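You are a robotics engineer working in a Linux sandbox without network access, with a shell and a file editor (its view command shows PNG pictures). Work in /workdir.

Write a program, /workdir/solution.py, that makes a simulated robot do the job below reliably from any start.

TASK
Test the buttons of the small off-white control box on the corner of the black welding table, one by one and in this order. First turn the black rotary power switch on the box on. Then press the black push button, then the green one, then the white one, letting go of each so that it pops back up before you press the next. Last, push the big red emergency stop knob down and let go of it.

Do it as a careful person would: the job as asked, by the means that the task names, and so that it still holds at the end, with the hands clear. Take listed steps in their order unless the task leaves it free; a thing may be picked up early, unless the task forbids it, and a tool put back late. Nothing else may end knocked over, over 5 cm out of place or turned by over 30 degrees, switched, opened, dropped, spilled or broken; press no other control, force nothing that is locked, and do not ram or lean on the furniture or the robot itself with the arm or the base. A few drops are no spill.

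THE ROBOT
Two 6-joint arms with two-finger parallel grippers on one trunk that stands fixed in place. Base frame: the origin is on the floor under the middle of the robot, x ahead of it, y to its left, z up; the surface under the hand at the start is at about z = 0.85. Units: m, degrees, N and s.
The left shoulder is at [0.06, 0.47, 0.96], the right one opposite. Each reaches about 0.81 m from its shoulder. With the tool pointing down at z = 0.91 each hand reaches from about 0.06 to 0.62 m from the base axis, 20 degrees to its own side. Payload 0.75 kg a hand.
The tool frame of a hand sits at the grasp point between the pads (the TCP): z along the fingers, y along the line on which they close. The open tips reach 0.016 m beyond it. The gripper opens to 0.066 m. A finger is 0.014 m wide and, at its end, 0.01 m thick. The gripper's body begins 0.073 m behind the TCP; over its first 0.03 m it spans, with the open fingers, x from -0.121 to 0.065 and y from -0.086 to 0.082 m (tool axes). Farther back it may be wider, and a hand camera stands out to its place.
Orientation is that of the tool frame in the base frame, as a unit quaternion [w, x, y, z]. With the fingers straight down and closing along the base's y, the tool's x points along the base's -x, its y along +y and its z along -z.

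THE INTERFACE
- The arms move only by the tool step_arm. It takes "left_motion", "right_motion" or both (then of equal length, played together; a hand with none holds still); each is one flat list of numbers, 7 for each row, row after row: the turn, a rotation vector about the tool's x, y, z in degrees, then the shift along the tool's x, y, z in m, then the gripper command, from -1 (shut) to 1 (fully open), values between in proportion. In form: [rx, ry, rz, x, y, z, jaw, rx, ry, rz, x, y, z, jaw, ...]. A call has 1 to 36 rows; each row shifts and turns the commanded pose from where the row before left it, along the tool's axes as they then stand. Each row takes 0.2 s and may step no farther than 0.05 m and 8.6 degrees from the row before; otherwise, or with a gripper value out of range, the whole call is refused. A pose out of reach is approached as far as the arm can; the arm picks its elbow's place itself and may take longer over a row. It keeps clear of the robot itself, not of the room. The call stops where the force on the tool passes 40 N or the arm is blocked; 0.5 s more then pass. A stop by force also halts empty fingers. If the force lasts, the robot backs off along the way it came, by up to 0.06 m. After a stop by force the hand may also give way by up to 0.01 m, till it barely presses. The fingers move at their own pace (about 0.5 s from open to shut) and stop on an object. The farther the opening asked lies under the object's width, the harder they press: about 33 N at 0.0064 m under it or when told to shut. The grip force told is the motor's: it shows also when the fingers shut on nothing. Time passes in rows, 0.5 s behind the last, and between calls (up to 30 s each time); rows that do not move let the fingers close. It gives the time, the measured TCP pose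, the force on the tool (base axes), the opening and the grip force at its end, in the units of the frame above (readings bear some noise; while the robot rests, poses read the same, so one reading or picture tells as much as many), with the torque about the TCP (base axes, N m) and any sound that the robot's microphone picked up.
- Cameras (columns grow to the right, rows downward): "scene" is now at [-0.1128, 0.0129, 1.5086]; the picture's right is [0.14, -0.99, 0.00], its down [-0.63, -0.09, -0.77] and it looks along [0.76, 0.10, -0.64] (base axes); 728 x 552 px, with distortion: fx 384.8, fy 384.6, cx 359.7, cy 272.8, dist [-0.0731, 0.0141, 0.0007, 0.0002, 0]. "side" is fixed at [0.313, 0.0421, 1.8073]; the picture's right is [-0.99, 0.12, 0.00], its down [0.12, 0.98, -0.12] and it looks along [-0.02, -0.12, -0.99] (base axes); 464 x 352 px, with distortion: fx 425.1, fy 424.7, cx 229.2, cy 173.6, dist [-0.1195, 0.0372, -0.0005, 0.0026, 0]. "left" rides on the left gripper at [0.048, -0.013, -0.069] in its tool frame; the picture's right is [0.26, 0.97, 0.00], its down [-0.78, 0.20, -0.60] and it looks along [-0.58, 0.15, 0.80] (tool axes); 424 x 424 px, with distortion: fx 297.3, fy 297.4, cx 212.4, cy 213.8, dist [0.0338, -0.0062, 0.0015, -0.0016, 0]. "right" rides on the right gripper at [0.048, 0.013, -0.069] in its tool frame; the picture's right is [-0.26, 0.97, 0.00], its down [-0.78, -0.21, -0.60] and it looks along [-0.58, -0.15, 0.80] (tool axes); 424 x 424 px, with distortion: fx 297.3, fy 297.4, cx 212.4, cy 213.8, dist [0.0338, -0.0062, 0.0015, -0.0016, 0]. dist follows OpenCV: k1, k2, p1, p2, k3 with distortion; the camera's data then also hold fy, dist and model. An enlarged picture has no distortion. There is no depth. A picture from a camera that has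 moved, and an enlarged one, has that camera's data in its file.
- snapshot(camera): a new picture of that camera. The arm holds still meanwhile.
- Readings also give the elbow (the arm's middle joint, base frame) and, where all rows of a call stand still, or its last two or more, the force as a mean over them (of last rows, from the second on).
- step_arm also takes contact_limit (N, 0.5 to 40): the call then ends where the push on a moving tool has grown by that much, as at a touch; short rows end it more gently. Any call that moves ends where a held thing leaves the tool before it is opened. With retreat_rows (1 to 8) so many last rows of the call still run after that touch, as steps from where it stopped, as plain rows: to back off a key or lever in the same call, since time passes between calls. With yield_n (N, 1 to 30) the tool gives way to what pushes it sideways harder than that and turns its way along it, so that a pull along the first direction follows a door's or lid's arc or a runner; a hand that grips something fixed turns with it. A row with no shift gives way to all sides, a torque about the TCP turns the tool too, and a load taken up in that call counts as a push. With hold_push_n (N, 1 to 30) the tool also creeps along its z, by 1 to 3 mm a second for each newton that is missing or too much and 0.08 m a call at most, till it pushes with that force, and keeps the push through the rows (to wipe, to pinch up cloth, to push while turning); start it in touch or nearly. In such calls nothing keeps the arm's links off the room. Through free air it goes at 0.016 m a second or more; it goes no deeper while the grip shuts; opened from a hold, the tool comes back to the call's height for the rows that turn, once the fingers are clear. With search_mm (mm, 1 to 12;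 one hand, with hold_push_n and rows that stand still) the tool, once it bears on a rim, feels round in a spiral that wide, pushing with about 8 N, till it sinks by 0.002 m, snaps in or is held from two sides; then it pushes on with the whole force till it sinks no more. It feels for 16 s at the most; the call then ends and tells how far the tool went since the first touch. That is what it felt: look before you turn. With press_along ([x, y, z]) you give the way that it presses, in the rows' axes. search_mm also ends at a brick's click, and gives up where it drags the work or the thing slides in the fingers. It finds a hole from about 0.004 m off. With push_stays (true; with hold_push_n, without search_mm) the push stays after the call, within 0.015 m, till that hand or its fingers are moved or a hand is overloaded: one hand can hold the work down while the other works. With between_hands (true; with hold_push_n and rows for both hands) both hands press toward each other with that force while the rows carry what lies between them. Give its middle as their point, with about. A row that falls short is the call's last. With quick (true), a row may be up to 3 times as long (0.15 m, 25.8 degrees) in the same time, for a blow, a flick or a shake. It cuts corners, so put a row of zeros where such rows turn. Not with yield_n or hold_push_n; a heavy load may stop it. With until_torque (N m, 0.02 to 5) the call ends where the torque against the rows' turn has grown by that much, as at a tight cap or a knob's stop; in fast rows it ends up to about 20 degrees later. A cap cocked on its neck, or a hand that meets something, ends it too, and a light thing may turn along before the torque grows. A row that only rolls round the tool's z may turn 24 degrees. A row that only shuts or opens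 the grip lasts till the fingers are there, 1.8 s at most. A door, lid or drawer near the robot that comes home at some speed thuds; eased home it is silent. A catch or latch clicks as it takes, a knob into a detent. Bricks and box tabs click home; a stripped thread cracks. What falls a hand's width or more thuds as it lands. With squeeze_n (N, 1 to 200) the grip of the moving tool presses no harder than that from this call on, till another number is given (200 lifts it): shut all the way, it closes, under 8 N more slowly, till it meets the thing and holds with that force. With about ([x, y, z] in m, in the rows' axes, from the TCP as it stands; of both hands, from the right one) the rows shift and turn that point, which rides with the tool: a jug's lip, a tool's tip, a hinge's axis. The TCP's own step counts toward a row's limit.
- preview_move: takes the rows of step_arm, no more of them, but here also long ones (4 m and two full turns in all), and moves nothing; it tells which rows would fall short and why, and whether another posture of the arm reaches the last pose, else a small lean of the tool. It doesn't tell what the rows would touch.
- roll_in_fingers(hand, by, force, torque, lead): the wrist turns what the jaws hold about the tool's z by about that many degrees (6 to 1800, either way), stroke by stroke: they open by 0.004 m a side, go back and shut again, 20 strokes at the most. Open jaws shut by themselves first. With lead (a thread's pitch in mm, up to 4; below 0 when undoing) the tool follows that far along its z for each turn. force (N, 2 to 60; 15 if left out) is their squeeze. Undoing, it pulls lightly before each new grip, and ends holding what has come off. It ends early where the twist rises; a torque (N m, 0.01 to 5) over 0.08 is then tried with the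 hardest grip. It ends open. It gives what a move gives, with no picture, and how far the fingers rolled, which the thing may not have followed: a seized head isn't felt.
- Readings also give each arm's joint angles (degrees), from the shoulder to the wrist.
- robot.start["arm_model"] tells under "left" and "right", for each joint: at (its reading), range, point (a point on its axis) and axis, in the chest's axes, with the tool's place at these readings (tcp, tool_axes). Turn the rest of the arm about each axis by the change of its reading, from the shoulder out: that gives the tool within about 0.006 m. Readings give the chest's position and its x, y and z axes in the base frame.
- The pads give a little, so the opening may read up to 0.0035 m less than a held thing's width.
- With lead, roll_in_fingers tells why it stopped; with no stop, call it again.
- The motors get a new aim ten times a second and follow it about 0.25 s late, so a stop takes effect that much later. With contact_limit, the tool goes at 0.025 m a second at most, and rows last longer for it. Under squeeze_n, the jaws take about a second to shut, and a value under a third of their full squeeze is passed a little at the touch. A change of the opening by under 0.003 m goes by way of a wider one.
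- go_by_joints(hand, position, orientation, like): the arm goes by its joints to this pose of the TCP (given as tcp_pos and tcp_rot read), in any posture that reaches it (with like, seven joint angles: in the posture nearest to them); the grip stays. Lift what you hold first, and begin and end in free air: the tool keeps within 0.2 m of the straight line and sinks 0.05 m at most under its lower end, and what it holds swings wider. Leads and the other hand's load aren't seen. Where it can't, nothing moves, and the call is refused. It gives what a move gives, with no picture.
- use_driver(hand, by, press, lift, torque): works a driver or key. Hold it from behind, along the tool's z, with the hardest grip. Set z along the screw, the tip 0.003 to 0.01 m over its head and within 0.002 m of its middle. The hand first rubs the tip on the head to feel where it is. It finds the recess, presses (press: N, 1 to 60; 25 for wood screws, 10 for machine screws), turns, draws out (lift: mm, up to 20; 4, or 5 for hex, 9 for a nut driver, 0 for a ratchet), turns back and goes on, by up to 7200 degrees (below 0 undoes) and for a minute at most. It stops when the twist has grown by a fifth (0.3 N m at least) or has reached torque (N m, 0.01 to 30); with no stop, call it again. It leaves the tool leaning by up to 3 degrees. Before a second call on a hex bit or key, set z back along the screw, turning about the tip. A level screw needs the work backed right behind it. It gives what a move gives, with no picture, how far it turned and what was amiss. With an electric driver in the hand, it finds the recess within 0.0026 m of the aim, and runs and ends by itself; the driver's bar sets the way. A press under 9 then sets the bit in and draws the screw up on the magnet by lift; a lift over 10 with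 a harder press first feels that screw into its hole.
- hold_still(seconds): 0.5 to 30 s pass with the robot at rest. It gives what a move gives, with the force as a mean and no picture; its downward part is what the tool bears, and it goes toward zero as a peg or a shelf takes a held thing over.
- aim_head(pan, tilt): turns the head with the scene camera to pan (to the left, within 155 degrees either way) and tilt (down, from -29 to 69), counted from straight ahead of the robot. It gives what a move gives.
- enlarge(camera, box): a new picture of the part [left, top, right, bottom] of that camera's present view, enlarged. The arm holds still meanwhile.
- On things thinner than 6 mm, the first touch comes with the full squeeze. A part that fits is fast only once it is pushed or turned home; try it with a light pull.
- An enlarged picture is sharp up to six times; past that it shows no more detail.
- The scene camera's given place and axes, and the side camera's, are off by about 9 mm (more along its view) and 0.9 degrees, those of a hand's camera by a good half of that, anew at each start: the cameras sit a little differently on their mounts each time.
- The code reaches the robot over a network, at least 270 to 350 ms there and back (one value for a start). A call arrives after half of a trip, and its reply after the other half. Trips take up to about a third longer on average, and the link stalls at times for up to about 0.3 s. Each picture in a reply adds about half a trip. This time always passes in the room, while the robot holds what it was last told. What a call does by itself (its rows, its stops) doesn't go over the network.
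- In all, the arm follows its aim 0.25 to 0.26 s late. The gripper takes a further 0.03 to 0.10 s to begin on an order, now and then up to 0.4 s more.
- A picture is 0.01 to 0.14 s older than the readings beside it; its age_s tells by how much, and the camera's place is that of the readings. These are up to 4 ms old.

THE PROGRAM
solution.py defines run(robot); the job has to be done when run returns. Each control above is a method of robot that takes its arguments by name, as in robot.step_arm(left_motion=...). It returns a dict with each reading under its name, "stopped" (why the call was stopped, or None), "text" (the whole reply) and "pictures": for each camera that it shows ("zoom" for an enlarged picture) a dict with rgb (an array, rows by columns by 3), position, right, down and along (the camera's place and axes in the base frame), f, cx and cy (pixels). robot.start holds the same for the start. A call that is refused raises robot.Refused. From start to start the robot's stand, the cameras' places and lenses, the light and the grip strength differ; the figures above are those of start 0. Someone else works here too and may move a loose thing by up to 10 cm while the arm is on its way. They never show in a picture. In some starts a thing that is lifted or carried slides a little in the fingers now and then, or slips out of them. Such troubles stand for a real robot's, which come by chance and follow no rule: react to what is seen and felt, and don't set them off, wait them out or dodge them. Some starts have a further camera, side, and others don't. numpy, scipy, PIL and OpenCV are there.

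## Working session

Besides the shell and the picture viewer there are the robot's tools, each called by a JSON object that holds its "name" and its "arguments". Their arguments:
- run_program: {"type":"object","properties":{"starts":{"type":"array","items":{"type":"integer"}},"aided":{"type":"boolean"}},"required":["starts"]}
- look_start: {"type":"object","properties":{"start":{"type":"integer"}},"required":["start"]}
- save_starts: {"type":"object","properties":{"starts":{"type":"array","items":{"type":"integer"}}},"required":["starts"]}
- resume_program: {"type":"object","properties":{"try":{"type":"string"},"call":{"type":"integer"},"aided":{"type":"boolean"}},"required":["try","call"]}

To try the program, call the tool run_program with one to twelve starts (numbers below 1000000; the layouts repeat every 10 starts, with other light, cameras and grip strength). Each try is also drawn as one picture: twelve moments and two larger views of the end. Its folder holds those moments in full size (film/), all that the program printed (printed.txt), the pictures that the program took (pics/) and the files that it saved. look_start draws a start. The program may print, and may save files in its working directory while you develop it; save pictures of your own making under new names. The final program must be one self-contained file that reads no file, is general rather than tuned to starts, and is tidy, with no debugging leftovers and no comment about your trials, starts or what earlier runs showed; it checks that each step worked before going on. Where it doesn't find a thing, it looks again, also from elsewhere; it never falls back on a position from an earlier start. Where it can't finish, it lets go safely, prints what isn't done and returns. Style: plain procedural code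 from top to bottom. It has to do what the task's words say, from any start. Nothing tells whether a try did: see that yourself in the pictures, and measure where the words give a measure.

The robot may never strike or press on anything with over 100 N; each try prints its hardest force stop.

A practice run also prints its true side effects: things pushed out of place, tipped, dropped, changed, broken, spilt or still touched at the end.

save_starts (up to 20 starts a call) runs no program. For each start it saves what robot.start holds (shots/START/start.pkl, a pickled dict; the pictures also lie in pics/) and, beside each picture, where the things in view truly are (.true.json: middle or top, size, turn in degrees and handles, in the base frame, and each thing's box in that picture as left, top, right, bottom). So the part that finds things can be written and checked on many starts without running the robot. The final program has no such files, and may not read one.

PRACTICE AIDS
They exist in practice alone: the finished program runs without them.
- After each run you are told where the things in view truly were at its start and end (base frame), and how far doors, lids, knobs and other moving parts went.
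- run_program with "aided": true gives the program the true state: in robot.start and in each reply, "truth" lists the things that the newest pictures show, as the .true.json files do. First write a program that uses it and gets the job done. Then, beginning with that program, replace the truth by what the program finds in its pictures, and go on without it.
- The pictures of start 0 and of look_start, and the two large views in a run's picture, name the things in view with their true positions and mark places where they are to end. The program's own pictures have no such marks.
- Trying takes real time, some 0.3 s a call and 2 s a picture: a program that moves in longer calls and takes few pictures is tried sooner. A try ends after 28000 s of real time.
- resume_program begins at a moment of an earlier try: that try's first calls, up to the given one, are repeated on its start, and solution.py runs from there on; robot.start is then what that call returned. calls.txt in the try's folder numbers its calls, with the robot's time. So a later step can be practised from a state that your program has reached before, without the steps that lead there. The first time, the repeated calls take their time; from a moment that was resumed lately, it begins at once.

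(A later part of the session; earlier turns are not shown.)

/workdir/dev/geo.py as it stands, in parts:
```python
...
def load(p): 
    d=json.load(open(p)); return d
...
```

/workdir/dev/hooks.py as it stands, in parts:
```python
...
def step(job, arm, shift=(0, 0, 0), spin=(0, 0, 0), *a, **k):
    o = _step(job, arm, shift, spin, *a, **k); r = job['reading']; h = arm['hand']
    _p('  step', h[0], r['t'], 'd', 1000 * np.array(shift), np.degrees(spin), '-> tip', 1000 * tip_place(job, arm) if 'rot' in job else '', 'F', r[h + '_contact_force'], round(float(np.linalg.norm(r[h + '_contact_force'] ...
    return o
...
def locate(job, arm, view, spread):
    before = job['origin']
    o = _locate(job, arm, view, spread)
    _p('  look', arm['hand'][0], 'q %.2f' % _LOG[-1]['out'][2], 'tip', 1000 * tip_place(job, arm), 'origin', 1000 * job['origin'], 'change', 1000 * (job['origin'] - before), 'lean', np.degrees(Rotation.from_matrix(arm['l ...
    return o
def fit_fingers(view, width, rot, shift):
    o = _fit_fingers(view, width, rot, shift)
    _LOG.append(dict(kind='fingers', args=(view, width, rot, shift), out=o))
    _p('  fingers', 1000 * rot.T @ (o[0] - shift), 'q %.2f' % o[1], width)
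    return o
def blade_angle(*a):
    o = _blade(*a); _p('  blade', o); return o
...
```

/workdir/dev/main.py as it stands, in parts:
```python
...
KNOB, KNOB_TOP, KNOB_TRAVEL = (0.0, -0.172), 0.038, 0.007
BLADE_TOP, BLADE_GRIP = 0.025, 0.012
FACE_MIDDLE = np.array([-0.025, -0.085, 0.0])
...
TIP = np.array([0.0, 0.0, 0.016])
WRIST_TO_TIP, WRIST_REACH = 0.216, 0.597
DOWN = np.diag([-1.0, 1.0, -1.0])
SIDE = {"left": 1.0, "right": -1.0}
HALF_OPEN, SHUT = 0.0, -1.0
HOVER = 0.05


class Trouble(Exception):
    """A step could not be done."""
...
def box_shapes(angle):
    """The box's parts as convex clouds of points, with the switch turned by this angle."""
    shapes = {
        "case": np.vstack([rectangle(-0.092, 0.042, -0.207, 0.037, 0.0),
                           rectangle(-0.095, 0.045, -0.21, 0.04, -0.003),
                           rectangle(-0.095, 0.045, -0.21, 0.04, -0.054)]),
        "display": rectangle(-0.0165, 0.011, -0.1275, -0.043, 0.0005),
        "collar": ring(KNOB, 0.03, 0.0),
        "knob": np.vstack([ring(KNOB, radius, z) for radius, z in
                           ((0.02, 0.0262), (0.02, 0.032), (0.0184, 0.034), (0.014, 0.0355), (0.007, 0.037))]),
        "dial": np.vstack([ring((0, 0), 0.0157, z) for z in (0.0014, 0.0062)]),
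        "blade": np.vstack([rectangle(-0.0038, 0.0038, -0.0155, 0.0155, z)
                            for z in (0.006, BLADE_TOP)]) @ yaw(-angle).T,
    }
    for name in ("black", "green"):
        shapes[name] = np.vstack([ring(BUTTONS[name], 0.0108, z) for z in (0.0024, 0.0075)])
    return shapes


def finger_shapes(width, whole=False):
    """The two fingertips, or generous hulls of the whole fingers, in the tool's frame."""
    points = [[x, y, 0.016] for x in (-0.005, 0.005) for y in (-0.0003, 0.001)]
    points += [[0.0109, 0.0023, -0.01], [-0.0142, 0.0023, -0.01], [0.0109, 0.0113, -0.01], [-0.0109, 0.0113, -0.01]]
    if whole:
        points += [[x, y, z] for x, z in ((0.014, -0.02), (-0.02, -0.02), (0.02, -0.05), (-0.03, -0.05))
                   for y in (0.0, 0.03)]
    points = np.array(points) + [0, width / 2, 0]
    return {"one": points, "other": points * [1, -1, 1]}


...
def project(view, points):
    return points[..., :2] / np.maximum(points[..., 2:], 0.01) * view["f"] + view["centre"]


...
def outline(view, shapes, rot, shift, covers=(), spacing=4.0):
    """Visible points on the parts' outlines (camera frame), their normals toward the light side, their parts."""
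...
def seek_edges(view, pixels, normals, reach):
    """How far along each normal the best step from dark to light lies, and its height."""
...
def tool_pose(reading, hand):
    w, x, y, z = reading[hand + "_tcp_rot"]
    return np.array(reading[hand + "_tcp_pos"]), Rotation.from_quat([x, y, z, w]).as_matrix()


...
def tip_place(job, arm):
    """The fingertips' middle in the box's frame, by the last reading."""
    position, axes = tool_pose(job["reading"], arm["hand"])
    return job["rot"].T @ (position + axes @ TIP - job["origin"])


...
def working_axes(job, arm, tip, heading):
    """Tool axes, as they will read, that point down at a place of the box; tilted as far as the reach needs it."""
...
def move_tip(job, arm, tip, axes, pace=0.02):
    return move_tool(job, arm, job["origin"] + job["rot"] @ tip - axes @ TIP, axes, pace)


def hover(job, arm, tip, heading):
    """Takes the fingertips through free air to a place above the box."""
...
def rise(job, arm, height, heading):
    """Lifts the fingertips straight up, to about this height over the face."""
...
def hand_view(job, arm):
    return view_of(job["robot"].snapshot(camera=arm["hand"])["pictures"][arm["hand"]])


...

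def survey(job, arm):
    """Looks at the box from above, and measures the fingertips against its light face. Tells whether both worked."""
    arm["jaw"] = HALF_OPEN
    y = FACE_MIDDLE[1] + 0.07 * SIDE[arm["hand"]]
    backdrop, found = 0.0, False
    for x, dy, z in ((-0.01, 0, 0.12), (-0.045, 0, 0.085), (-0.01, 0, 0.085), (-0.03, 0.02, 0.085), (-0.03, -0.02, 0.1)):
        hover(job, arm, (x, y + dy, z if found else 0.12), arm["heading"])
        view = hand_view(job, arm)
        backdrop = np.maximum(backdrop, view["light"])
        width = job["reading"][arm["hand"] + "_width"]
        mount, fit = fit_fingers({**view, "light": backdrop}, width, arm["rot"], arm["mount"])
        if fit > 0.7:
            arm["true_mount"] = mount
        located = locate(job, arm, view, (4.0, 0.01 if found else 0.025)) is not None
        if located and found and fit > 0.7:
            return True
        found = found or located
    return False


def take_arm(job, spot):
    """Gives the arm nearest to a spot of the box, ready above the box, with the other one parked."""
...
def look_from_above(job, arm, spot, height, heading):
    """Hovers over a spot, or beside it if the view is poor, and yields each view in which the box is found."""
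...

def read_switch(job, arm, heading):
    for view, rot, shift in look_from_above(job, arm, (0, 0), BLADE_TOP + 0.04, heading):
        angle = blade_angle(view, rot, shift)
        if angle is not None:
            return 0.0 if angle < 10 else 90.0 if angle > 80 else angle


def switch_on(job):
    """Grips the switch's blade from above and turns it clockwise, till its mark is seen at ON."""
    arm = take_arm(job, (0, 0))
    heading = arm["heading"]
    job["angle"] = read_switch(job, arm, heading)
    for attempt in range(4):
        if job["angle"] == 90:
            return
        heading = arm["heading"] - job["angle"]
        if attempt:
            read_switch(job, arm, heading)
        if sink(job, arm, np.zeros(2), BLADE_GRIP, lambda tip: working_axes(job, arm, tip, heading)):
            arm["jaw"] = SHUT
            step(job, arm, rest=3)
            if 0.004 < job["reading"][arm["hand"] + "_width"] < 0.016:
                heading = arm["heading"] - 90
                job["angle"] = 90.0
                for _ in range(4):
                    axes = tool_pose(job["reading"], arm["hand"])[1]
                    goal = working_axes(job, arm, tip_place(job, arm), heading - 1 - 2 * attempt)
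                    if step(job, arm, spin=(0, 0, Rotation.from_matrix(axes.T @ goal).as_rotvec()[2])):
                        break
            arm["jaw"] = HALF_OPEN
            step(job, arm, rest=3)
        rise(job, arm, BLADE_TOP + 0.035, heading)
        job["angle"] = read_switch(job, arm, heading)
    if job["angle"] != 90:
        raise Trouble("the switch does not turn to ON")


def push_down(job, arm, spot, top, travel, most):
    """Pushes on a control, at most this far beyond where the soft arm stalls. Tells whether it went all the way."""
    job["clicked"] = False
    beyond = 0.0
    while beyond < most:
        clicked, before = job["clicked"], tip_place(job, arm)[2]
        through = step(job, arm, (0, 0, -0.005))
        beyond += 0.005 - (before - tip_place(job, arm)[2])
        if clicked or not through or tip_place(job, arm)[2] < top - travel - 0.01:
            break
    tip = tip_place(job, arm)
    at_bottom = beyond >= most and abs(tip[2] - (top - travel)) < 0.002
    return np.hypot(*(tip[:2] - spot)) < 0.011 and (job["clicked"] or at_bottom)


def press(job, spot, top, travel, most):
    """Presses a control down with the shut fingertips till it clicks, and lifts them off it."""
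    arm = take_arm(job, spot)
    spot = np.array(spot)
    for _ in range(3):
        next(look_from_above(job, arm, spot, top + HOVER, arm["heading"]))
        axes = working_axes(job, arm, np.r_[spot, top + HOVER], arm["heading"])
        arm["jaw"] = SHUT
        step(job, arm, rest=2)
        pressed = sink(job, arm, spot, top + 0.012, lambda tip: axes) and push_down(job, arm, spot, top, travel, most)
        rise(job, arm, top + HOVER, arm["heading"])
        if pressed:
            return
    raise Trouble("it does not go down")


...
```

View /workdir/pics/a.png

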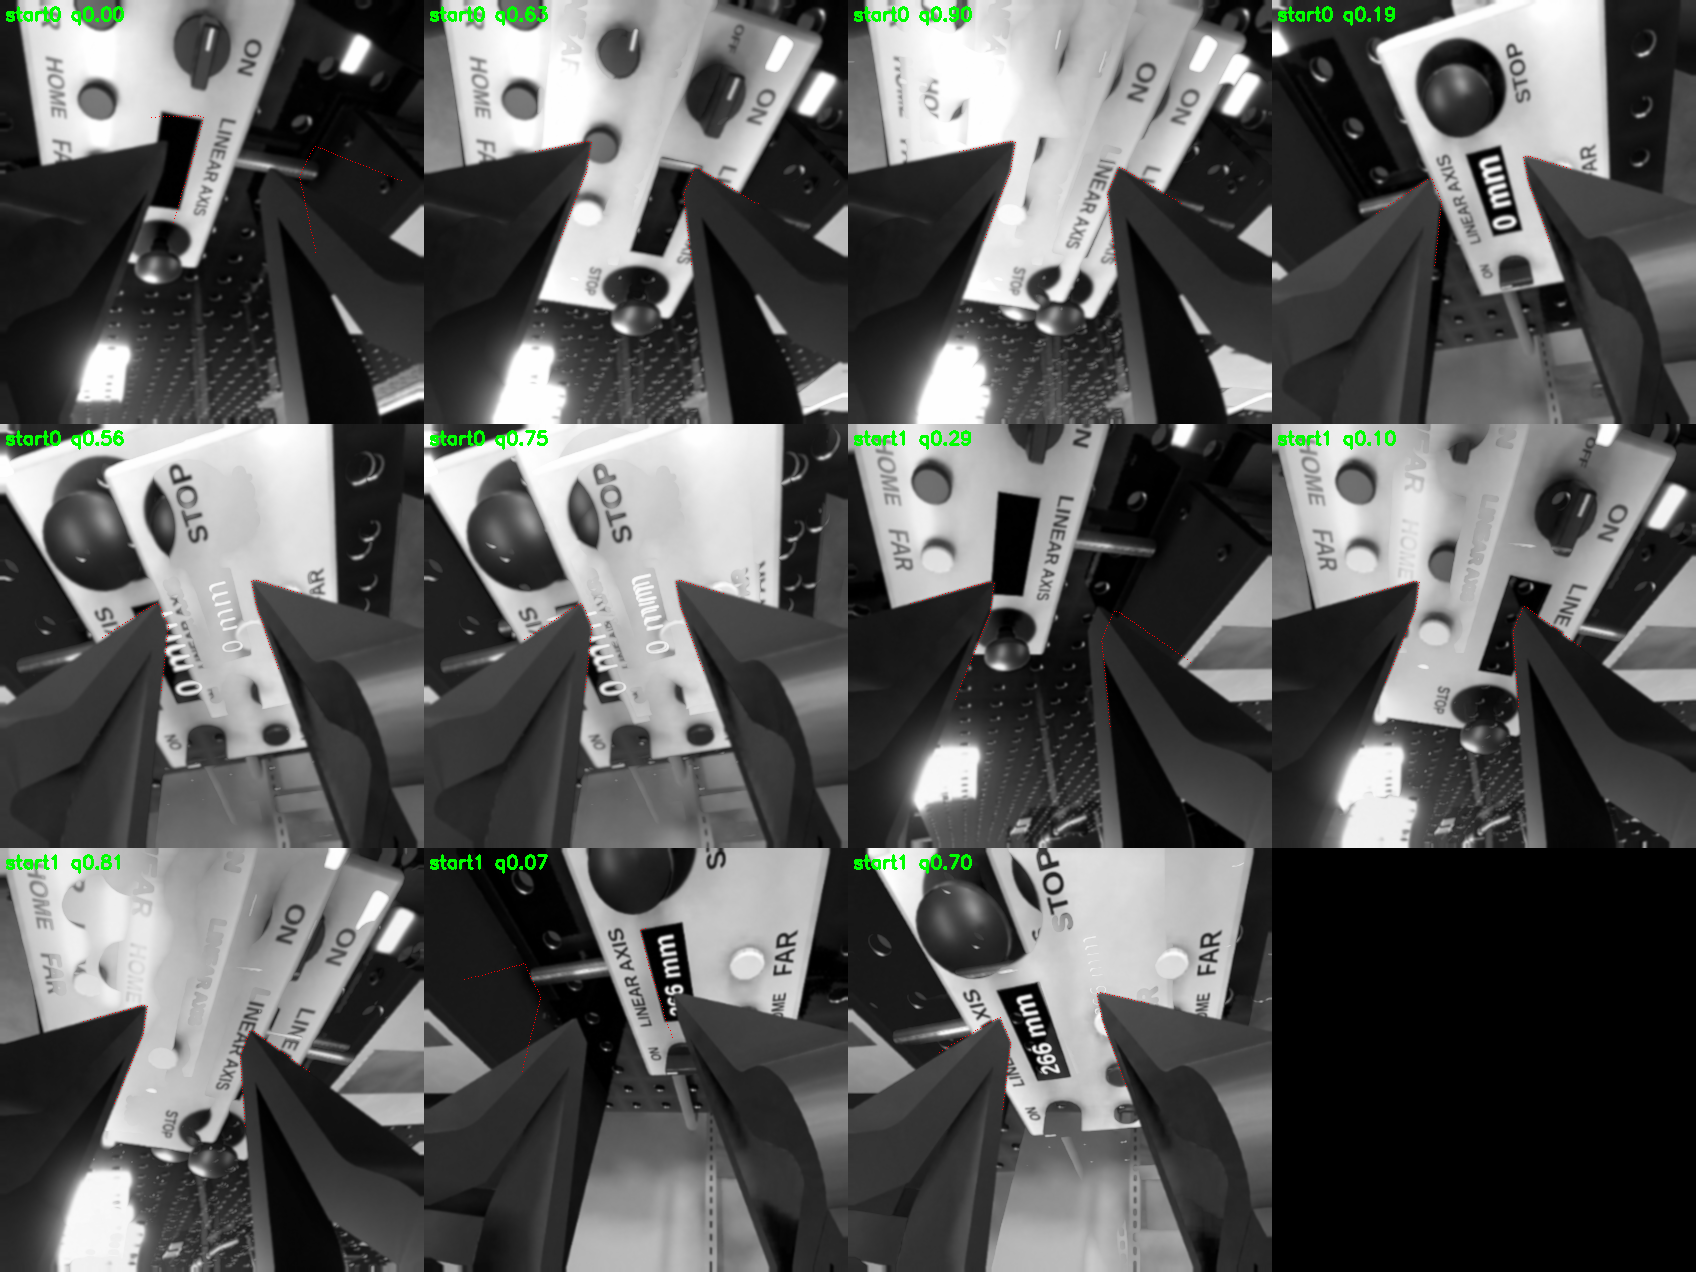

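```bash
cd /workdir && cp dev/main.py dev/main_v1.py && python - <<'EOF'
import re
s=open('dev/main.py').read()
def rep(a,b):
    global s
    assert s.count(a)==1,(s.count(a),a)
    s=s.replace(a,b)
def repfn(name,new):
    global s
    m=re.search(r'^def '+name+r'\(.*?(?=^\n\n(def |# ---|class )|\Z)',s,re.S|re.M)
    s=s[:m.start()]+new.strip('\n')+'\n'+s[m.end():]
rep('''    points = [[x, y, 0.016] for x in (-0.005, 0.005) for y in (-0.0003, 0.001)]
    points += [[0.0109, 0.0023, -0.01], [-0.0142, 0.0023, -0.01], [0.0109, 0.0113, -0.01], [-0.0109, 0.0113, -0.01]]
''','''    points = [[x, y, 0.016] for x in (-0.0033, 0.007) for y in (0.0003, 0.0016)]
    points += [[0.0123, 0.0029, -0.011], [-0.0138, 0.0029, -0.011], [0.0123, 0.0122, -0.011], [-0.0104, 0.0122, -0.011]]
''')
rep('BLADE_TOP, BLADE_GRIP = 0.025, 0.012','BLADE_TOP, BLADE_GRIP, DIAL_TOP = 0.025, 0.013, 0.0062')
rep('for z in (0.0014, 0.0062)','for z in (0.0014, DIAL_TOP)')
rep('0.216, 0.597','0.216, 0.59')
rep('HOVER = 0.05\n','HOVER = 0.05\n')
repfn('sink','''
def sink(job, arm, spot, height, heading):
    """Lowers the fingertips along a spot's vertical. The joints' friction can double a step, so it goes by halves."""
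    axes = working_axes(job, arm, np.r_[spot, height + 0.04], heading)
    for _ in range(16):
        tip = tip_place(job, arm)
        if tip[2] < height + 0.002:
            return np.hypot(*(tip[:2] - spot)) < 0.005
        move_tip(job, arm, np.r_[spot, tip[2] - max(0.003, 0.45 * (tip[2] - height))], axes, pace=0.01)
    return False
''')
repfn('survey','''
def survey(job, arm):
    """Looks at the box from above, and measures the fingertips against its light face. Tells whether both worked."""
    arm["jaw"] = HALF_OPEN
    y = FACE_MIDDLE[1] + 0.07 * SIDE[arm["hand"]]
    backdrop, looks, measured = 0.0, 0, False
    for x, dy in ((-0.03, 0), (-0.085, 0), (-0.055, 0.01), (-0.02, -0.015), (-0.07, -0.025), (-0.04, 0.03)):
        hover(job, arm, (x, y + dy, 0.085 if looks else 0.12), arm["heading"])
        view = hand_view(job, arm)
        backdrop = np.maximum(backdrop, view["light"])
        width = job["reading"][arm["hand"] + "_width"]
        mount, fit = fit_fingers({**view, "light": backdrop}, width, arm["rot"], arm["mount"])
        if fit > 0.7:
            arm["true_mount"], measured = mount, True
        if locate(job, arm, view, (4.0, 0.01 if looks else 0.025)):
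            looks += 1
            if measured and looks >= 3:
                return True
    return False
''')
repfn('read_switch','''
def read_switch(job, arm):
    """Looks at the switch with the jaws set to its expected angle, and gives the angle that is seen."""
    for view, rot, shift in look_from_above(job, arm, (0, 0), BLADE_TOP + 0.04, arm["heading"] - job["angle"]):
        angle = blade_angle(view, rot, shift)
        if angle is not None:
            return 0.0 if angle < 10 else 90.0 if angle > 80 else angle


def turn_blade(job, arm):
    """Grips the switch's blade from above, turns it clockwise till it clicks in, lets go and rises."""
    hand = arm["hand"]
    if sink(job, arm, np.zeros(2), BLADE_GRIP, arm["heading"] - job["angle"]):
        for _ in range(8):
            if tip_place(job, arm)[2] < DIAL_TOP + 0.002:
                step(job, arm, (0, 0, 0.003))
        arm["jaw"] = SHUT
        step(job, arm, rest=3)
        if 0.004 < job["reading"][hand + "_width"] < 0.016:
            job["angle"], job["clicked"] = 90.0, False
            goal = working_axes(job, arm, np.array([0, 0, BLADE_GRIP + 0.04]), arm["heading"] - 91)
            for _ in range(5):
                roll = Rotation.from_matrix(tool_pose(job["reading"], hand)[1].T @ goal).as_rotvec()[2]
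                if job["clicked"] or roll < np.radians(1):
                    break
                step(job, arm, spin=(0, 0, roll))
        arm["jaw"] = HALF_OPEN
        step(job, arm, rest=3)
    rise(job, arm, BLADE_TOP + 0.035, arm["heading"] - job["angle"])
''')
repfn('switch_on','''
def switch_on(job):
    """Turns the switch till its mark is seen at ON."""
    arm = take_arm(job, (0, 0))
    for _ in range(8):
        expected, job["angle"] = job["angle"], read_switch(job, arm)
        if job["angle"] == 90:
            return
        if abs(job["angle"] - expected) < 10:
            turn_blade(job, arm)
    raise Trouble("the switch does not turn to ON")
''')
repfn('push_down','''
def push_down(job, arm, spot, bottom, most):
    """Pushes on a control, at most this far beyond where the soft arm stalls. Tells whether it went all the way."""
    job["clicked"] = False
    beyond = 0.0
    for _ in range(30):
        before = tip_place(job, arm)[2]
        if job["clicked"] or beyond > most or before < bottom - 0.008:
            break
        through = step(job, arm, (0, 0, -0.005))
        # A stop by force takes the push off.
        beyond = beyond + 0.005 - (before - tip_place(job, arm)[2]) if through else 0.0
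    if job["clicked"]:
        step(job, arm, (0, 0, -0.008))
    tip = tip_place(job, arm)
    at_bottom = beyond > most and abs(tip[2] - bottom) < 0.002
    return np.hypot(*(tip[:2] - spot)) < 0.011 and (job["clicked"] or at_bottom)
''')
repfn('press','''
def press(job, spot, top, travel, most):
    """Presses a control down with the shut fingertips till it clicks, and lifts them off it."""
    arm = take_arm(job, spot)
    spot = np.array(spot)
    for _ in range(3):
        next(look_from_above(job, arm, spot, top + HOVER, arm["heading"]))
        arm["jaw"] = SHUT
        step(job, arm, rest=2)
        pressed = sink(job, arm, spot, top + 0.01, arm["heading"]) and push_down(job, arm, spot, top - travel, most)
        rise(job, arm, top + HOVER, arm["heading"])
        if pressed:
            return
    raise Trouble("it does not go down")
''')
open('dev/main.py','w').write(s)
EOF
diff <(grep -c . dev/main_v1.py) <(grep -c . dev/main.py); python - <<'EOF'
import sys,pickle,numpy as np
sys.path.insert(0,'/workdir/dev')
import main as m, main_v1 as o
np.set_printoptions(precision=1,suppress=True)
for run in ['007_start0','007_start1']:
    for e in pickle.load(open(f'/workdir/runs/{run}/log.pkl','rb')):
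        if e['kind']=='fingers' and e['out'][1]>0.55:
            v,w,rot,sh=e['args']
            a,qa=o.fit_fingers(v,w,rot,sh); b,qb=m.fit_fingers(v,w,rot,sh)
            print(run,1000*rot.T@(a-sh),round(qa,2),1000*rot.T@(b-sh),round(qb,2),1000*rot.T@(b-a))
EOF
cat > dev/rep.py <<'EOF'
import sys,re,glob,numpy as np
for d in sorted(sum((glob.glob(f'/workdir/runs/{a}*') for a in sys.argv[1:]),[]), key=lambda d:(d.split('_')[0],int(d.split('start')[1]))):
    try: L=open(d+'/trace.txt').read().splitlines()
    except OSError: print(d,'no trace'); continue
    print('==',d.split('/')[-1], L[0])
    vec=lambda k,l: np.array(re.search(k+r' \[([^\]]*)\]',l).group(1).replace(',',' ').split(),float)
    print('  fingers',' | '.join(l.split('fingers')[1].rsplit(' ',1)[0].strip() for l in L if 'fingers [' in l))
    print('  looks',' '.join(l.split()[1]+l.split()[3]+('!' if 'FAIL' in l else '') for l in L if l.startswith('  look')), 'blade',[l.split()[1] for l in L if l.startswith('  blade')])
    b=[i for i,l in enumerate(L) if l.startswith('  blade')]
    print('  change at turn',[vec('change',L[i-1]).tolist() for i in b[1:]], 'later', max(float(np.abs(vec('change',l)).max()) for l in [L[i+2] for i,x in enumerate(L) if x.startswith('PRESS') and L[i+2].startswith('  look')][1:]))
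    S=[l for l in L if l.startswith('  step')]
    F=[float(np.linalg.norm(vec('F',l))) for l in S]
    g=[l for l in S if 0.004<float(re.search(r' w (\S+)',l).group(1))<0.02]
    print('  grip',[vec('tip',l).tolist() for l in g], 'w',re.search(r' w (\S+ \S+)',g[0]).group(1) if g else '', 'Tz',[re.search(r'Tz (\S+)',l).group(1) for l in g])
    print('  bottoms',[vec('tip',S[i+1]).tolist() for i,l in enumerate(S[:-1]) if 'click' in l and l not in g])
    print('  maxF %.0f'%max(F),'stops',[l.split()[2]+('g' if l in g else '') for l in S if 'STOP' in l],'end',S[-1].split()[2])
EOF
python dev/rep.py 007; cat dev/main.py dev/hooks.py > solution.py
```

```text
1c1
< 477
---
> 481
007_start0 [ 4.9 -0.7 -2.6] 0.63 [ 2.  -0.3  0.1] 0.61 [-2.9  0.4  2.7]
007_start0 [ 4.8 -0.7 -2.3] 0.9 [ 1.8 -0.3  0.7] 0.88 [-3.   0.4  3. ]
007_start0 [-1.3 -2.3  4.1] 0.56 [-4.5 -2.9  7.4] 0.61 [-3.2 -0.6  3.3]
007_start0 [-1.2 -2.3  3.3] 0.75 [-4.3 -2.8  6.4] 0.72 [-3.1 -0.6  3.1]
007_start1 [-0.5 -6.  -4. ] 0.81 [-3.7 -5.7 -1.1] 0.84 [-3.1  0.3  2.9]
007_start1 [ 3.5 -2.1  2.4] 0.7 [ 0.4 -2.7  5.6] 0.62 [-3.1 -0.5  3.2]
== 007_start0 scene True [448.8  55.7 895.6] -0.4
  fingers [16.   7.6 -5.9] q 0.00 | [ 4.9 -0.7 -2.6] q 0.63 | [ 4.8 -0.7 -2.3] q 0.90 | [-2.1 -2.3  5.5] q 0.19 | [-1.3 -2.3  4.1] q 0.56 | [-1.2 -2.3  3.3] q 0.75
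  looks l0.93 l0.91 l0.91 l0.88 l0.98 l0.88 l0.93 r0.98 r0.98 r0.96 r0.99 r0.95 blade ['0.0', '90.0']
  change at turn [[-4.7, 3.2, -2.7]] later 0.9
  grip [[-1.7, 0.3, 10.0], [-4.3, 1.0, 10.0], [-6.1, 3.9, 9.9], [-6.4, 4.7, 9.8]] w 0.0089 33.4 Tz ['0.02', '0.01', '-0.09', '0.2']
  bottoms [[-52.7, 6.0, 7.1], [-55.7, -43.4, 7.4], [-55.5, -91.9, 7.8], [0.2, -171.7, 33.3]]
  maxF 33 stops ['23.0g', '25.6g'] end 111.3
== 007_start1 scene True [493.9  94.7 909.7] 0.6
  fingers [  5.8  -4.9 -16.2] q 0.29 | [-0.1 -5.9 -4.8] q 0.10 | [-0.5 -6.  -4. ] q 0.81 | [25.3 -7.1 -4.4] q 0.07 | [ 3.5 -2.1  2.4] q 0.70
  looks l0.93 l0.90 l0.92 l0.86 l0.99 l0.88 l0.93 l0.96 r0.96 r0.97 r0.92 blade ['-1.0', '90.0']
  change at turn [[-5.1, 3.4, -0.5]] later 0.9
  grip [[-1.2, 0.4, 10.6], [-3.4, 1.3, 10.6], [-5.3, 4.4, 10.7]] w 0.0089 32.9 Tz ['0.03', '-0.02', '0.18']
  bottoms [[-54.8, 6.8, 6.6], [-56.3, -43.0, 6.5], [-54.6, -93.7, 6.6], [1.6, -171.0, 31.9]]
  maxF 38 stops ['19.3g'] end 100.4
```

{"name": "run_program", "arguments": {"starts": [2,3,4,5,6], "aided": true}}

```text
start 2: the program ran to its end; ended at 108 s after 83 calls; force stops 0; side effects: none; picture: runs/008_start2/film.png
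truly, at the start (base frame, m): axis power switch middle [0.44, 0.105, 0.915], turned to 0.0 degrees (shut 0.0, open 90.0); axis near button middle [0.385, 0.112, 0.91], slid to -0.0 (shut 0.0, open 0.004); axis home button middle [0.385, 0.062, 0.91], slid to -0.0 (shut 0.0, open 0.004); axis far button middle [0.385, 0.012, 0.91], slid to -0.0 (shut 0.0, open 0.004); emergency stop knob middle [0.44, -0.066, 0.932], slid to 0.0 (shut 0.0, open 0.007)
truly, at the end (base frame, m): axis power switch middle [0.44, 0.105, 0.915], turned to 90.0 degrees (shut 0.0, open 90.0); axis near button middle [0.385, 0.112, 0.91], slid to -0.0 (shut 0.0, open 0.004); axis home button middle [0.385, 0.062, 0.91], slid to -0.0 (shut 0.0, open 0.004); axis far button middle [0.385, 0.012, 0.91], slid to -0.0 (shut 0.0, open 0.004); emergency stop knob middle [0.44, -0.066, 0.925], slid to 0.007 (shut 0.0, open 0.007)
truly, parts that move: axis power switch turns from 0 (shut) to 90 (open) degrees: 0 at the start, 0 to 90 on the way, 90 at the end; axis near button slides from 0 (shut) to 4 (open) mm: -0 at the start, -0 to 4 on the way, -0 at the end; axis home button slides from 0 (shut) to 4 (open) mm: -0 at the start, -0 to 4 on the way, -0 at the end; axis far button slides from 0 (shut) to 4 (open) mm: -0 at the start, -0 to 4 on the way, -0 at the end; emergency stop knob slides from 0 (shut) to 7 (open) mm: 0 at the start, 0 to 7 on the way, 7 at the end; axis carriage slides from 0 (shut) to 1300 (open) mm: -194.4 at the start, -194.4 to -173.2 on the way, -173.2 at the end
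done: power switch
done: black button
done: green button
done: white button
done: emergency stop

start 3: the program ran to its end; ended at 130 s after 99 calls; force stops 1, the hardest at 45 N; side effects: none; picture: runs/008_start3/film.png
truly, at the start (base frame, m): axis power switch middle [0.44, 0.055, 0.915], turned to 0.0 degrees (shut 0.0, open 90.0); axis near button middle [0.385, 0.062, 0.91], slid to -0.0 (shut 0.0, open 0.004); axis home button middle [0.385, 0.012, 0.91], slid to -0.0 (shut 0.0, open 0.004); axis far button middle [0.385, -0.038, 0.91], slid to -0.0 (shut 0.0, open 0.004); emergency stop knob middle [0.44, -0.117, 0.932], slid to 0.0 (shut 0.0, open 0.007)
truly, at the end (base frame, m): axis power switch middle [0.44, 0.055, 0.915], turned to 90.0 degrees (shut 0.0, open 90.0); axis near button middle [0.385, 0.062, 0.91], slid to -0.0 (shut 0.0, open 0.004); axis home button middle [0.385, 0.012, 0.91], slid to -0.0 (shut 0.0, open 0.004); axis far button middle [0.385, -0.038, 0.91], slid to -0.0 (shut 0.0, open 0.004); emergency stop knob middle [0.44, -0.117, 0.925], slid to 0.007 (shut 0.0, open 0.007)
truly, parts that move: axis power switch turns from 0 (shut) to 90 (open) degrees: 0 at the start, 0 to 90 on the way, 90 at the end; axis near button slides from 0 (shut) to 4 (open) mm: -0 at the start, -0 to 4.1 on the way, -0 at the end; axis home button slides from 0 (shut) to 4 (open) mm: -0 at the start, -0 to 4 on the way, -0 at the end; axis far button slides from 0 (shut) to 4 (open) mm: -0 at the start, -0 to 4 on the way, -0 at the end; emergency stop knob slides from 0 (shut) to 7 (open) mm: 0 at the start, 0 to 7 on the way, 7 at the end; axis carriage slides from 0 (shut) to 1300 (open) mm: -194.7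 at the start, -194.7 to -173.3 on the way, -173.3 at the end
done: power switch
done: black button
done: green button
done: white button
done: emergency stop

start 4: the program ran to its end; ended at 112 s after 85 calls; force stops 0; side effects: none; picture: runs/008_start4/film.png
truly, at the start (base frame, m): axis power switch middle [0.49, 0.105, 0.915], turned to 0.0 degrees (shut 0.0, open 90.0); axis near button middle [0.435, 0.112, 0.91], slid to -0.0 (shut 0.0, open 0.004); axis home button middle [0.435, 0.062, 0.91], slid to -0.0 (shut 0.0, open 0.004); axis far button middle [0.435, 0.012, 0.91], slid to -0.0 (shut 0.0, open 0.004); emergency stop knob middle [0.49, -0.067, 0.932], slid to 0.0 (shut 0.0, open 0.007)
truly, at the end (base frame, m): axis power switch middle [0.49, 0.105, 0.915], turned to 90.0 degrees (shut 0.0, open 90.0); axis near button middle [0.435, 0.112, 0.91], slid to -0.0 (shut 0.0, open 0.004); axis home button middle [0.435, 0.062, 0.91], slid to -0.0 (shut 0.0, open 0.004); axis far button middle [0.435, 0.012, 0.91], slid to -0.0 (shut 0.0, open 0.004); emergency stop knob middle [0.49, -0.067, 0.925], slid to 0.007 (shut 0.0, open 0.007)
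truly, parts that move: axis power switch turns from 0 (shut) to 90 (open) degrees: 0 at the start, 0 to 90 on the way, 90 at the end; axis near button slides from 0 (shut) to 4 (open) mm: -0 at the start, -0 to 4 on the way, -0 at the end; axis home button slides from 0 (shut) to 4 (open) mm: -0 at the start, -0 to 4 on the way, -0 at the end; axis far button slides from 0 (shut) to 4 (open) mm: -0 at the start, -0 to 4 on the way, -0 at the end; emergency stop knob slides from 0 (shut) to 7 (open) mm: 0 at the start, 0 to 7 on the way, 7 at the end; axis carriage slides from 0 (shut) to 1300 (open) mm: -194.4 at the start, -194.4 to -153.8 on the way, -153.8 at the end
done: power switch
done: black button
done: green button
done: white button
done: emergency stop

start 5: the program ran to its end; ended at 113 s after 85 calls; force stops 0; side effects: none; picture: runs/008_start5/film.png
truly, at the start (base frame, m): axis power switch middle [0.44, 0.105, 0.915], turned to 0.0 degrees (shut 0.0, open 90.0); axis near button middle [0.385, 0.112, 0.91], slid to -0.0 (shut 0.0, open 0.004); axis home button middle [0.385, 0.062, 0.91], slid to -0.0 (shut 0.0, open 0.004); axis far button middle [0.385, 0.012, 0.91], slid to -0.0 (shut 0.0, open 0.004); emergency stop knob middle [0.44, -0.067, 0.932], slid to 0.0 (shut 0.0, open 0.007)
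truly, at the end (base frame, m): axis power switch middle [0.44, 0.105, 0.915], turned to 90.0 degrees (shut 0.0, open 90.0); axis near button middle [0.385, 0.112, 0.91], slid to -0.0 (shut 0.0, open 0.004); axis home button middle [0.385, 0.062, 0.91], slid to -0.0 (shut 0.0, open 0.004); axis far button middle [0.385, 0.012, 0.91], slid to -0.0 (shut 0.0, open 0.004); emergency stop knob middle [0.44, -0.067, 0.925], slid to 0.007 (shut 0.0, open 0.007)
truly, parts that move: axis power switch turns from 0 (shut) to 90 (open) degrees: 0 at the start, 0 to 90 on the way, 90 at the end; axis near button slides from 0 (shut) to 4 (open) mm: -0 at the start, -0 to 4 on the way, -0 at the end; axis home button slides from 0 (shut) to 4 (open) mm: -0 at the start, -0 to 4 on the way, -0 at the end; axis far button slides from 0 (shut) to 4 (open) mm: -0 at the start, -0 to 4 on the way, -0 at the end; emergency stop knob slides from 0 (shut) to 7 (open) mm: 0 at the start, 0 to 7 on the way, 7 at the end; axis carriage slides from 0 (shut) to 1300 (open) mm: -194.4 at the start, -194.4 to -179.6 on the way, -179.6 at the end
done: power switch
done: black button
done: green button
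done: white button
done: emergency stop

start 6: the program ran to its end; ended at 118 s after 84 calls; force stops 0; side effects: none; picture: runs/008_start6/film.png
truly, at the start (base frame, m): axis power switch middle [0.44, 0.055, 0.915], turned to 0.0 degrees (shut 0.0, open 90.0); axis near button middle [0.385, 0.062, 0.91], slid to -0.0 (shut 0.0, open 0.004); axis home button middle [0.385, 0.012, 0.91], slid to -0.0 (shut 0.0, open 0.004); axis far button middle [0.385, -0.038, 0.91], slid to -0.0 (shut 0.0, open 0.004); emergency stop knob middle [0.44, -0.117, 0.932], slid to 0.0 (shut 0.0, open 0.007)
truly, at the end (base frame, m): axis power switch middle [0.44, 0.055, 0.915], turned to 90.0 degrees (shut 0.0, open 90.0); axis near button middle [0.385, 0.062, 0.91], slid to -0.0 (shut 0.0, open 0.004); axis home button middle [0.385, 0.012, 0.91], slid to -0.0 (shut 0.0, open 0.004); axis far button middle [0.385, -0.038, 0.91], slid to -0.0 (shut 0.0, open 0.004); emergency stop knob middle [0.44, -0.117, 0.925], slid to 0.007 (shut 0.0, open 0.007)
truly, parts that move: axis power switch turns from 0 (shut) to 90 (open) degrees: 0 at the start, 0 to 90 on the way, 90 at the end; axis near button slides from 0 (shut) to 4 (open) mm: -0 at the start, -0 to 4 on the way, -0 at the end; axis home button slides from 0 (shut) to 4 (open) mm: -0 at the start, -0 to 4 on the way, -0 at the end; axis far button slides from 0 (shut) to 4 (open) mm: -0 at the start, -0 to 4 on the way, -0 at the end; emergency stop knob slides from 0 (shut) to 7 (open) mm: 0 at the start, 0 to 7 on the way, 7 at the end; axis carriage slides from 0 (shut) to 1300 (open) mm: -194.4 at the start, -194.4 to -185.6 on the way, -185.6 at the end
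done: power switch
done: black button
done: green button
done: white button
done: emergency stop
```

```bash
cd /workdir && python dev/rep.py 008
```

```text
== 008_start2 scene True [453.6 100.8 902.2] 0.0
  fingers [ 2.5 -4.9 -6.2] q 0.33 | [ 2.4 -4.9 -6.5] q 0.85 | [ 2.5 -4.9 -6.4] q 0.85 | [1.  1.1 0.1] q 0.24 | [ 0.6  1.2 -0.1] q 0.82 | [ 0.7  1.2 -0.3] q 0.89
  looks l0.93 l0.92 l0.90 l0.89 l0.99 l0.90 l0.91 l0.96 r0.98 r0.98 r0.99 r0.94 blade ['0.0', '90.0']
  change at turn [[-0.6, 2.2, 0.0]] later 0.9
  grip [[0.7, 0.9, 12.7], [0.4, 1.0, 12.8]] w 0.0091 32.9 Tz ['0.02', '0.14']
  bottoms [[-53.6, 7.5, 3.5], [-55.0, -43.9, 3.1], [-55.9, -93.5, 4.2], [1.7, -171.3, 30.8]]
  maxF 32 stops [] end 107.9
== 008_start3 scene True [458.4  49.  902.9] 0.1
  fingers [18.1 13.2 -8.2] q 0.04 | [-2.7  6.  -1.4] q 0.42 | [-2.8  6.  -1.5] q 0.81 | [ 1.5 -0.1  3.7] q 0.72 | [ 1.5 -0.2  3.6] q 0.81 | [ 1.5 -0.2  3.6] q 0.91
  looks l0.90 l0.89 l0.76 l0.90 l1.00 l0.89 l0.78 r0.98 r0.99 r0.99 r0.99 r0.94 blade ['1.0', '91.0']
  change at turn [[0.8, 0.6, 0.3]] later 1.1
  grip [[0.2, 0.3, 14.2], [1.3, -1.0, 14.4]] w 0.009 24.1 Tz ['-0.01', '0.34']
  bottoms [[-55.7, -42.4, 2.1], [-56.4, -93.5, 3.3], [-0.0, -171.5, 28.9]]
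  maxF 37 stops ['57.5'] end 129.3
== 008_start4 scene True [494.5 105.6 895. ] 1.0
  fingers [-0.7  6.3 -8. ] q 0.29 | [-9.9  6.9  8.9] q 0.56 | [-10.    6.9   8.8] q 0.75 | [-6.5 -2.7 31.8] q 0.31 | [ 2.9 -2.8  8.4] q 0.65 | [ 3.1 -2.8  8.1] q 0.93
  looks l0.91 l0.86 l0.78 l0.91 l0.99 l0.80 l0.84 l0.95 r0.98 r0.93 r0.93 r0.97 blade ['1.0', '90.0']
  change at turn [[-0.9, 2.0, -0.2]] later 1.7
  grip [[1.2, -0.3, 14.2], [0.5, 0.4, 14.0]] w 0.0095 25.9 Tz ['-0.06', '0.41']
  bottoms [[-54.4, 6.3, 2.1], [-55.2, -43.8, 2.0], [-54.3, -94.6, 3.2], [0.4, -172.4, 29.3]]
  maxF 35 stops [] end 111.5
== 008_start5 scene True [429.3 111.9 895.2] 0.6
  fingers [ 3.2 -5.5  2.6] q 0.58 | [ 3.2 -5.5  2.6] q 0.74 | [ 3.  -5.5  3.2] q 0.79 | [-5.1 -3.3  8.8] q 0.19 | [-4.2 -3.3  6.4] q 0.78 | [-4.1 -3.3  6.2] q 0.93
  looks l0.90 l0.97 l0.80 l0.91 l0.98 l0.91 l0.89 l0.95 r0.98 r0.98 r0.99 r0.96 blade ['1.0', '91.0']
  change at turn [[-0.7, 0.6, -0.2]] later 0.9
  grip [[-0.4, 1.2, 8.6], [-0.4, 1.3, 8.6]] w 0.0093 22.2 Tz ['-0.05', '0.29']
  bottoms [[-55.2, 6.7, 2.0], [-55.1, -43.0, 1.9], [-54.9, -93.6, 2.5], [0.9, -172.1, 29.9]]
  maxF 34 stops [] end 112.3
== 008_start6 scene True [432.2  60.4 901.4] 0.4
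  fingers [-3.8  6.6  3.8] q 0.11 | [-1.5  6.5 -0.9] q 0.52 | [-1.5  6.5 -1. ] q 0.93 | [0.3 1.9 7.3] q 0.48 | [0.4 1.8 6.9] q 0.83 | [0.5 1.9 6.6] q 0.94
  looks l0.83 l0.88 l0.78 l0.88 l0.96 l0.80 l0.78 r0.99 r0.99 r0.99 r0.99 r0.95 blade ['1.0', '90.0']
  change at turn [[-0.3, 1.7, 0.3]] later 1.6
  grip [[1.4, 0.4, 14.0], [1.0, 0.7, 13.9]] w 0.0094 26.1 Tz ['-0.15', '0.13']
  bottoms [[-55.1, 6.7, 2.4], [-55.0, -43.5, 2.8], [-53.6, -92.6, 2.3], [1.2, -172.9, 27.7]]
  maxF 33 stops [] end 117.7
```

```bash
cd /workdir && sed -n '/PRESS ((-0.055, 0.007)/,/PRESS ((-0.055, -0.043)/p' runs/008_start3/trace.txt | cut -c1-330; grep -n -i -E "click|heard" runs/008_start3/calls.txt | head; sed -n 30,50p runs/008_start3/calls.txt | cut -c1-250
```

```text
PRESS ((-0.055, 0.007), 0.008, 0.004)
  step l 32.9 d [-53.    7.1  -5. ] [  4.3   0.3 -90.1] -> tip [-52.7   7.9  55.5] F [17.6, -21.7, 4.4] 28 Tz -0.02 w 0.0335 0.0 elb 54.2   [90.0, -0.0, -0.0, -0.0, 0.0]
  look l q 0.89 tip [-51.3   9.   55.8] origin [437.5  50.3 906.6] change [-1.4 -1.1 -0.3] lean [1.7 0.8 2. ] 
  step l 35.2 d [0 0 0] [0. 0. 0.] -> tip [-51.9   8.6  55.8] F [16.6, -20.4, 4.8] 27 Tz 0.0 w 0.0 18.2 elb 54.7   [90.0, -0.0, -0.0, -0.0, 0.0]
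  step l 36.5 d [ -3.1  -1.5 -17. ] [ 0.  -0.4  0.4] -> tip [-55.1   8.1  39.1] F [17.9, -20.6, 3.2] 27 Tz 0.06 w 0.0 18.2 elb 58.2   [90.0, -0.0, -0.0, -0.0, 0.0]
  step l 37.5 d [ 0.1 -1.  -9.5] [-0.2 -0.4  0.2] -> tip [-54.4   6.8  30.8] F [14.8, -18.7, 3.1] 24 Tz 0.0 w 0.0 17.6 elb 60.2   [90.0, -0.0, -0.0, -0.0, 0.0]
  step l 38.6 d [-0.5  0.1 -5.8] [0.2 0.2 0.1] -> tip [-54.7   6.   26.6] F [14.1, -17.9, 2.6] 23 Tz -0.01 w 0.0 17.4 elb 61.0   [90.0, -0.0, -0.0, -0.0, 0.0]
  step l 39.6 d [-0.1  0.9 -3.9] [ 0.4  0.3 -0. ] -> tip [-55.3   5.6  26.4] F [12.5, -15.6, 2.6] 20 Tz -0.05 w 0.0 18.0 elb 61.1   [90.0, -0.0, -0.0, -0.0, 0.0]
  step l 40.8 d [ 0.4  1.2 -3.8] [ 0.3  0.5 -0. ] -> tip [-55.8   6.7  26.6] F [-2.5, 4.9, -3.1] 6 Tz -0.03 w 0.0 18.0 elb 61.1   [90.0, -0.0, -0.0, -0.0, 0.0]
  step l 41.8 d [ 0.9  0.2 -3.9] [ 0.2  0.3 -0.1] -> tip [-55.9   6.9  25.6] F [8.1, -10.2, 4.3] 14 Tz 0.01 w 0.0 18.2 elb 61.3   [90.0, -0.0, -0.0, -0.0, 0.0]
  step l 42.8 d [ 1.   0.  -3.4] [ 0.2  0.3 -0.1] -> tip [-55.6   8.2  25.8] F [-4.0, 4.8, -0.6] 6 Tz 0.03 w 0.0 18.7 elb 61.3   [90.0, -0.0, -0.0, -0.0, 0.0]
  step l 43.9 d [ 0.6 -1.2 -3.5] [-0.1  0.  -0.1] -> tip [-54.8   7.4  25.7] F [-7.8, 9.6, 1.4] 12 Tz 0.02 w 0.0 18.1 elb 61.3   [90.0, -0.0, -0.0, -0.0, 0.0]
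  step l 44.9 d [-0.1 -0.5 -3.5] [ 0.2  0.3 -0.1] -> tip [-54.4   7.2  22.6] F [-5.9, 8.3, 1.8] 10 Tz -0.02 w 0.0 17.8 elb 61.2   [90.0, -0.0, -0.0, -0.0, 0.0]
  step l 45.9 d [-0.5 -0.2 -3. ] [ 0.1  0.  -0.1] -> tip [-53.8   5.5  20.7] F [-3.5, 5.0, 2.7] 7 Tz -0.04 w 0.0 18.2 elb 61.3   [90.0, -0.0, -0.0, -0.0, 0.0]
  step l 47.0 d [-1.1  1.4 -3. ] [0.3 0.3 0.5] -> tip [-55.1   5.9  18.1] F [2.3, -3.2, 6.5] 8 Tz 0.0 w 0.0 17.8 elb 61.6   [90.0, -0.0, -0.0, -0.0, 0.0]
  step l 48.0 d [ 0.  0. -5.] [0. 0. 0.] -> tip [-55.6   6.5  12.8] F [1.8, -2.2, 5.3] 6 Tz 0.03 w 0.0 18.0 elb 62.5   [90.0, -0.0, -0.0, -0.0, 0.0]
  step l 49.0 d [ 0.  0. -5.] [0. 0. 0.] -> tip [-55.3   6.    8.8] F [1.5, -2.8, 5.9] 7 Tz 0.03 w 0.0 18.2 elb 63.3   [90.0, -0.0, -0.0, -0.0, 0.0]
  step l 50.0 d [ 0.  0. -5.] [0. 0. 0.] -> tip [-55.3   6.2   4.3] F [2.8, -4.1, 6.8] 8 Tz 0.02 w 0.0 18.3 elb 63.9   [90.0, 1.2, -0.0, -0.0, 0.0]
  step l 51.1 d [ 0.  0. -5.] [0. 0. 0.] -> tip [-55.3   6.2   2.4] F [7.2, -10.8, 16.7] 21 Tz 0.0 w 0.0 18.0 elb 64.3   [90.0, 4.0, -0.0, -0.0, 0.0]
  step l 52.1 d [ 0.  0. -5.] [0. 0. 0.] -> tip [-55.2   6.2   2.3] F [5.5, -7.4, 19.0] 21 Tz 0.02 w 0.0 18.0 elb 64.8   [90.0, 4.0, -0.0, -0.0, 0.0, -194.7]
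  step l 53.1 d [ 0.  0. -5.] [0. 0. 0.] -> tip [-55.1   6.2   2.2] F [2.7, -3.9, 23.0] 23 Tz 0.04 w 0.0 18.4 elb 65.1   [90.0, 4.0, -0.0, -0.0, 0.0, -194.7]
  step l 54.2 d [ 0.  0. -5.] [0. 0. 0.] -> tip [-55.    6.    2.1] F [-0.8, -0.1, 28.0] 28 Tz 0.02 w 0.0 18.2 elb 65.3   [90.0, 4.0, -0.0, -0.0, 0.0, -194.7]
  step l 55.2 d [ 0.  0. -5.] [0. 0. 0.] -> tip [-54.8   6.    2. ] F [-1.2, -0.8, 32.2] 32 Tz 0.06 w 0.0 18.4 elb 66.0   [90.0, 4.1, -0.0, -0.0, 0.0, -194.7]
  step l 56.2 d [ 0.  0. -5.] [0. 0. 0.] -> tip [-54.7   6.    2. ] F [-0.4, -1.3, 37.4] 37 Tz 0.04 w 0.0 18.0 elb 66.7   [90.0, 4.1, -0.0, -0.0, 0.0, -194.7]
  step l 57.5 d [ 0.  0. -5.] [0. 0. 0.] -> tip [-53.8   5.5   3.5] F [-1.1, 1.3, 0.5] 2 Tz -0.01 w 0.0 0.0 elb 66.8 STOP stopped in row 1 (left hand): the force on the tool passed its limit at 45 N (the readings are from after the stop); the commanded pose is now the measured one  [90.0, 3.5, -0.0, -0.0, 0.0, -194.7]
  step l 58.5 d [ 0.  0. -5.] [0. 0. 0.] -> tip [-53.6   5.5   3.4] F [3.0, -4.4, 6.6] 8 Tz -0.03 w 0.0002 0.4 elb 66.8   [90.0, 3.6, -0.0, -0.0, 0.0, -194.7]
  step l 59.6 d [ 0.  0. -5.] [0. 0. 0.] -> tip [-53.6   5.6   2.8] F [7.5, -10.3, 14.9] 20 Tz -0.02 w 0.0003 0.4 elb 67.3   [90.0, 4.0, -0.0, -0.0, 0.0, -194.7]
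  step l 60.6 d [ 0.  0. -5.] [0. 0. 0.] -> tip [-53.5   5.6   2.8] F [4.5, -7.5, 17.8] 20 Tz -0.02 w 0.0003 1.0 elb 67.8   [90.0, 4.0, -0.0, -0.0, 0.0, -194.7]
  step l 61.6 d [ 0.  0. -5.] [0. 0. 0.] -> tip [-53.4   5.5   2.7] F [3.4, -2.6, 21.7] 22 Tz 0.0 w 0.0003 0.8 elb 68.1   [90.0, 4.0, -0.0, -0.0, 0.0, -194.7]
  step l 62.7 d [ 0.  0. -5.] [0. 0. 0.] -> tip [-53.3   5.4   2.7] F [0.8, 0.7, 25.9] 26 Tz -0.01 w 0.0003 0.2 elb 68.5   [90.0, 4.0, -0.0, -0.0, 0.0, -194.7]
  step l 63.7 d [ 0.  0. -5.] [0. 0. 0.] -> tip [-53.1   5.4   2.7] F [-0.1, 0.4, 29.9] 30 Tz 0.02 w 0.0003 0.9 elb 69.2   [90.0, 4.0, -0.0, -0.0, 0.0, -194.7]
  step l 64.8 d [ 0.  0. -5.] [0. 0. 0.] -> tip [-53.    5.3   2.6] F [-1.6, 1.5, 36.0] 36 Tz 0.05 w 0.0003 1.3 elb 69.7   [90.0, 4.1, -0.0, -0.0, 0.0, -194.7]
  step l 66.2 d [ 0.8 -1.  55.5] [3.  3.5 0. ] -> tip [-54.4   5.9  27. ] F [-12.7, 17.6, -3.9] 22 Tz -0.02 w 0.0 0.1 elb 57.1   [90.0, -0.0, -0.0, -0.0, 0.0, -194.7]
  step l 67.5 d [ 1.1 -0.3 31. ] [-1.2 -1.2  0.1] -> tip [-52.9   4.3  44.8] F [-6.5, 8.3, -6.3] 12 Tz -0.04 w 0.0 0.1 elb 53.5   [90.0, -0.0, -0.0, -0.0, 0.0, -194.7]
  step l 68.5 d [-0.3  1.3 13.2] [-0.9 -1.1  0.1] -> tip [-52.8   4.1  48.9] F [12.2, -16.1, 0.7] 20 Tz -0.04 w 0.0 0.0 elb 53.3   [90.0, -0.0, -0.0, -0.0, 0.0, -194.7]
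PRESS ((-0.055, -0.043), 0.008, 0.004)
30 44.9 s step_arm
31 45.9 s step_arm
32 47.0 s step_arm
33 48.0 s step_arm
34 49.0 s step_arm
35 50.0 s step_arm
36 51.1 s step_arm
37 52.1 s step_arm
38 53.1 s step_arm
39 54.2 s step_arm
40 55.2 s step_arm
41 56.2 s step_arm
42 57.5 s step_arm
43 58.5 s step_arm
44 59.6 s step_arm
45 60.6 s step_arm
46 61.6 s step_arm
47 62.7 s step_arm
48 63.7 s step_arm
49 64.8 s step_arm
50 66.2 s step_arm
```

```bash
cd /workdir && cat > dev/looks.py <<'EOF'
import sys, pickle, cv2, numpy as np, glob
sys.path.insert(0,'dev')
import main as m
limit=float(sys.argv[1]); items=[]
for run in sum((sorted(glob.glob(f'runs/{a}*')) for a in sys.argv[2:]),[]):
    for i,e in enumerate([e for e in pickle.load(open(f'{run}/log.pkl','rb')) if e['kind']=='match']):
        if e['out'][2]<limit: items.append((e['out'][2],run,i,e))
tiles=[]
for q,run,i,e in sorted(items,key=lambda t:t[0])[:8]:
    view,shapes,_,_,_,covers,_=e['args']; rot,shift,q=e['out']
    img=cv2.cvtColor(view['rgb'],cv2.COLOR_RGB2BGR) if 'rgb' in view else cv2.cvtColor(view['light'].astype(np.uint8),cv2.COLOR_GRAY2BGR)
    p,n,names=m.outline(view,shapes,rot,shift,covers); px=m.project(view,p)
    miss,rise=m.seek_edges(view,px,n,3)
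    for (x,y),ok in zip(px,(abs(miss)<1.5)&(rise>10)): cv2.circle(img,(int(round(x)),int(round(y))),1,(0,255,0) if ok else (255,0,255),-1)
    cv2.putText(img,f'{run[5:]} #{i} q{q:.2f}',(5,415),0,0.6,(0,255,255),2); tiles.append(img)
while len(tiles)%4: tiles.append(tiles[0]*0)
cv2.imwrite('pics/a.png',np.vstack([np.hstack(tiles[i:i+4]) for i in range(0,len(tiles),4)]))
EOF
python dev/looks.py 0.85 008
```

```text
(no output)
```

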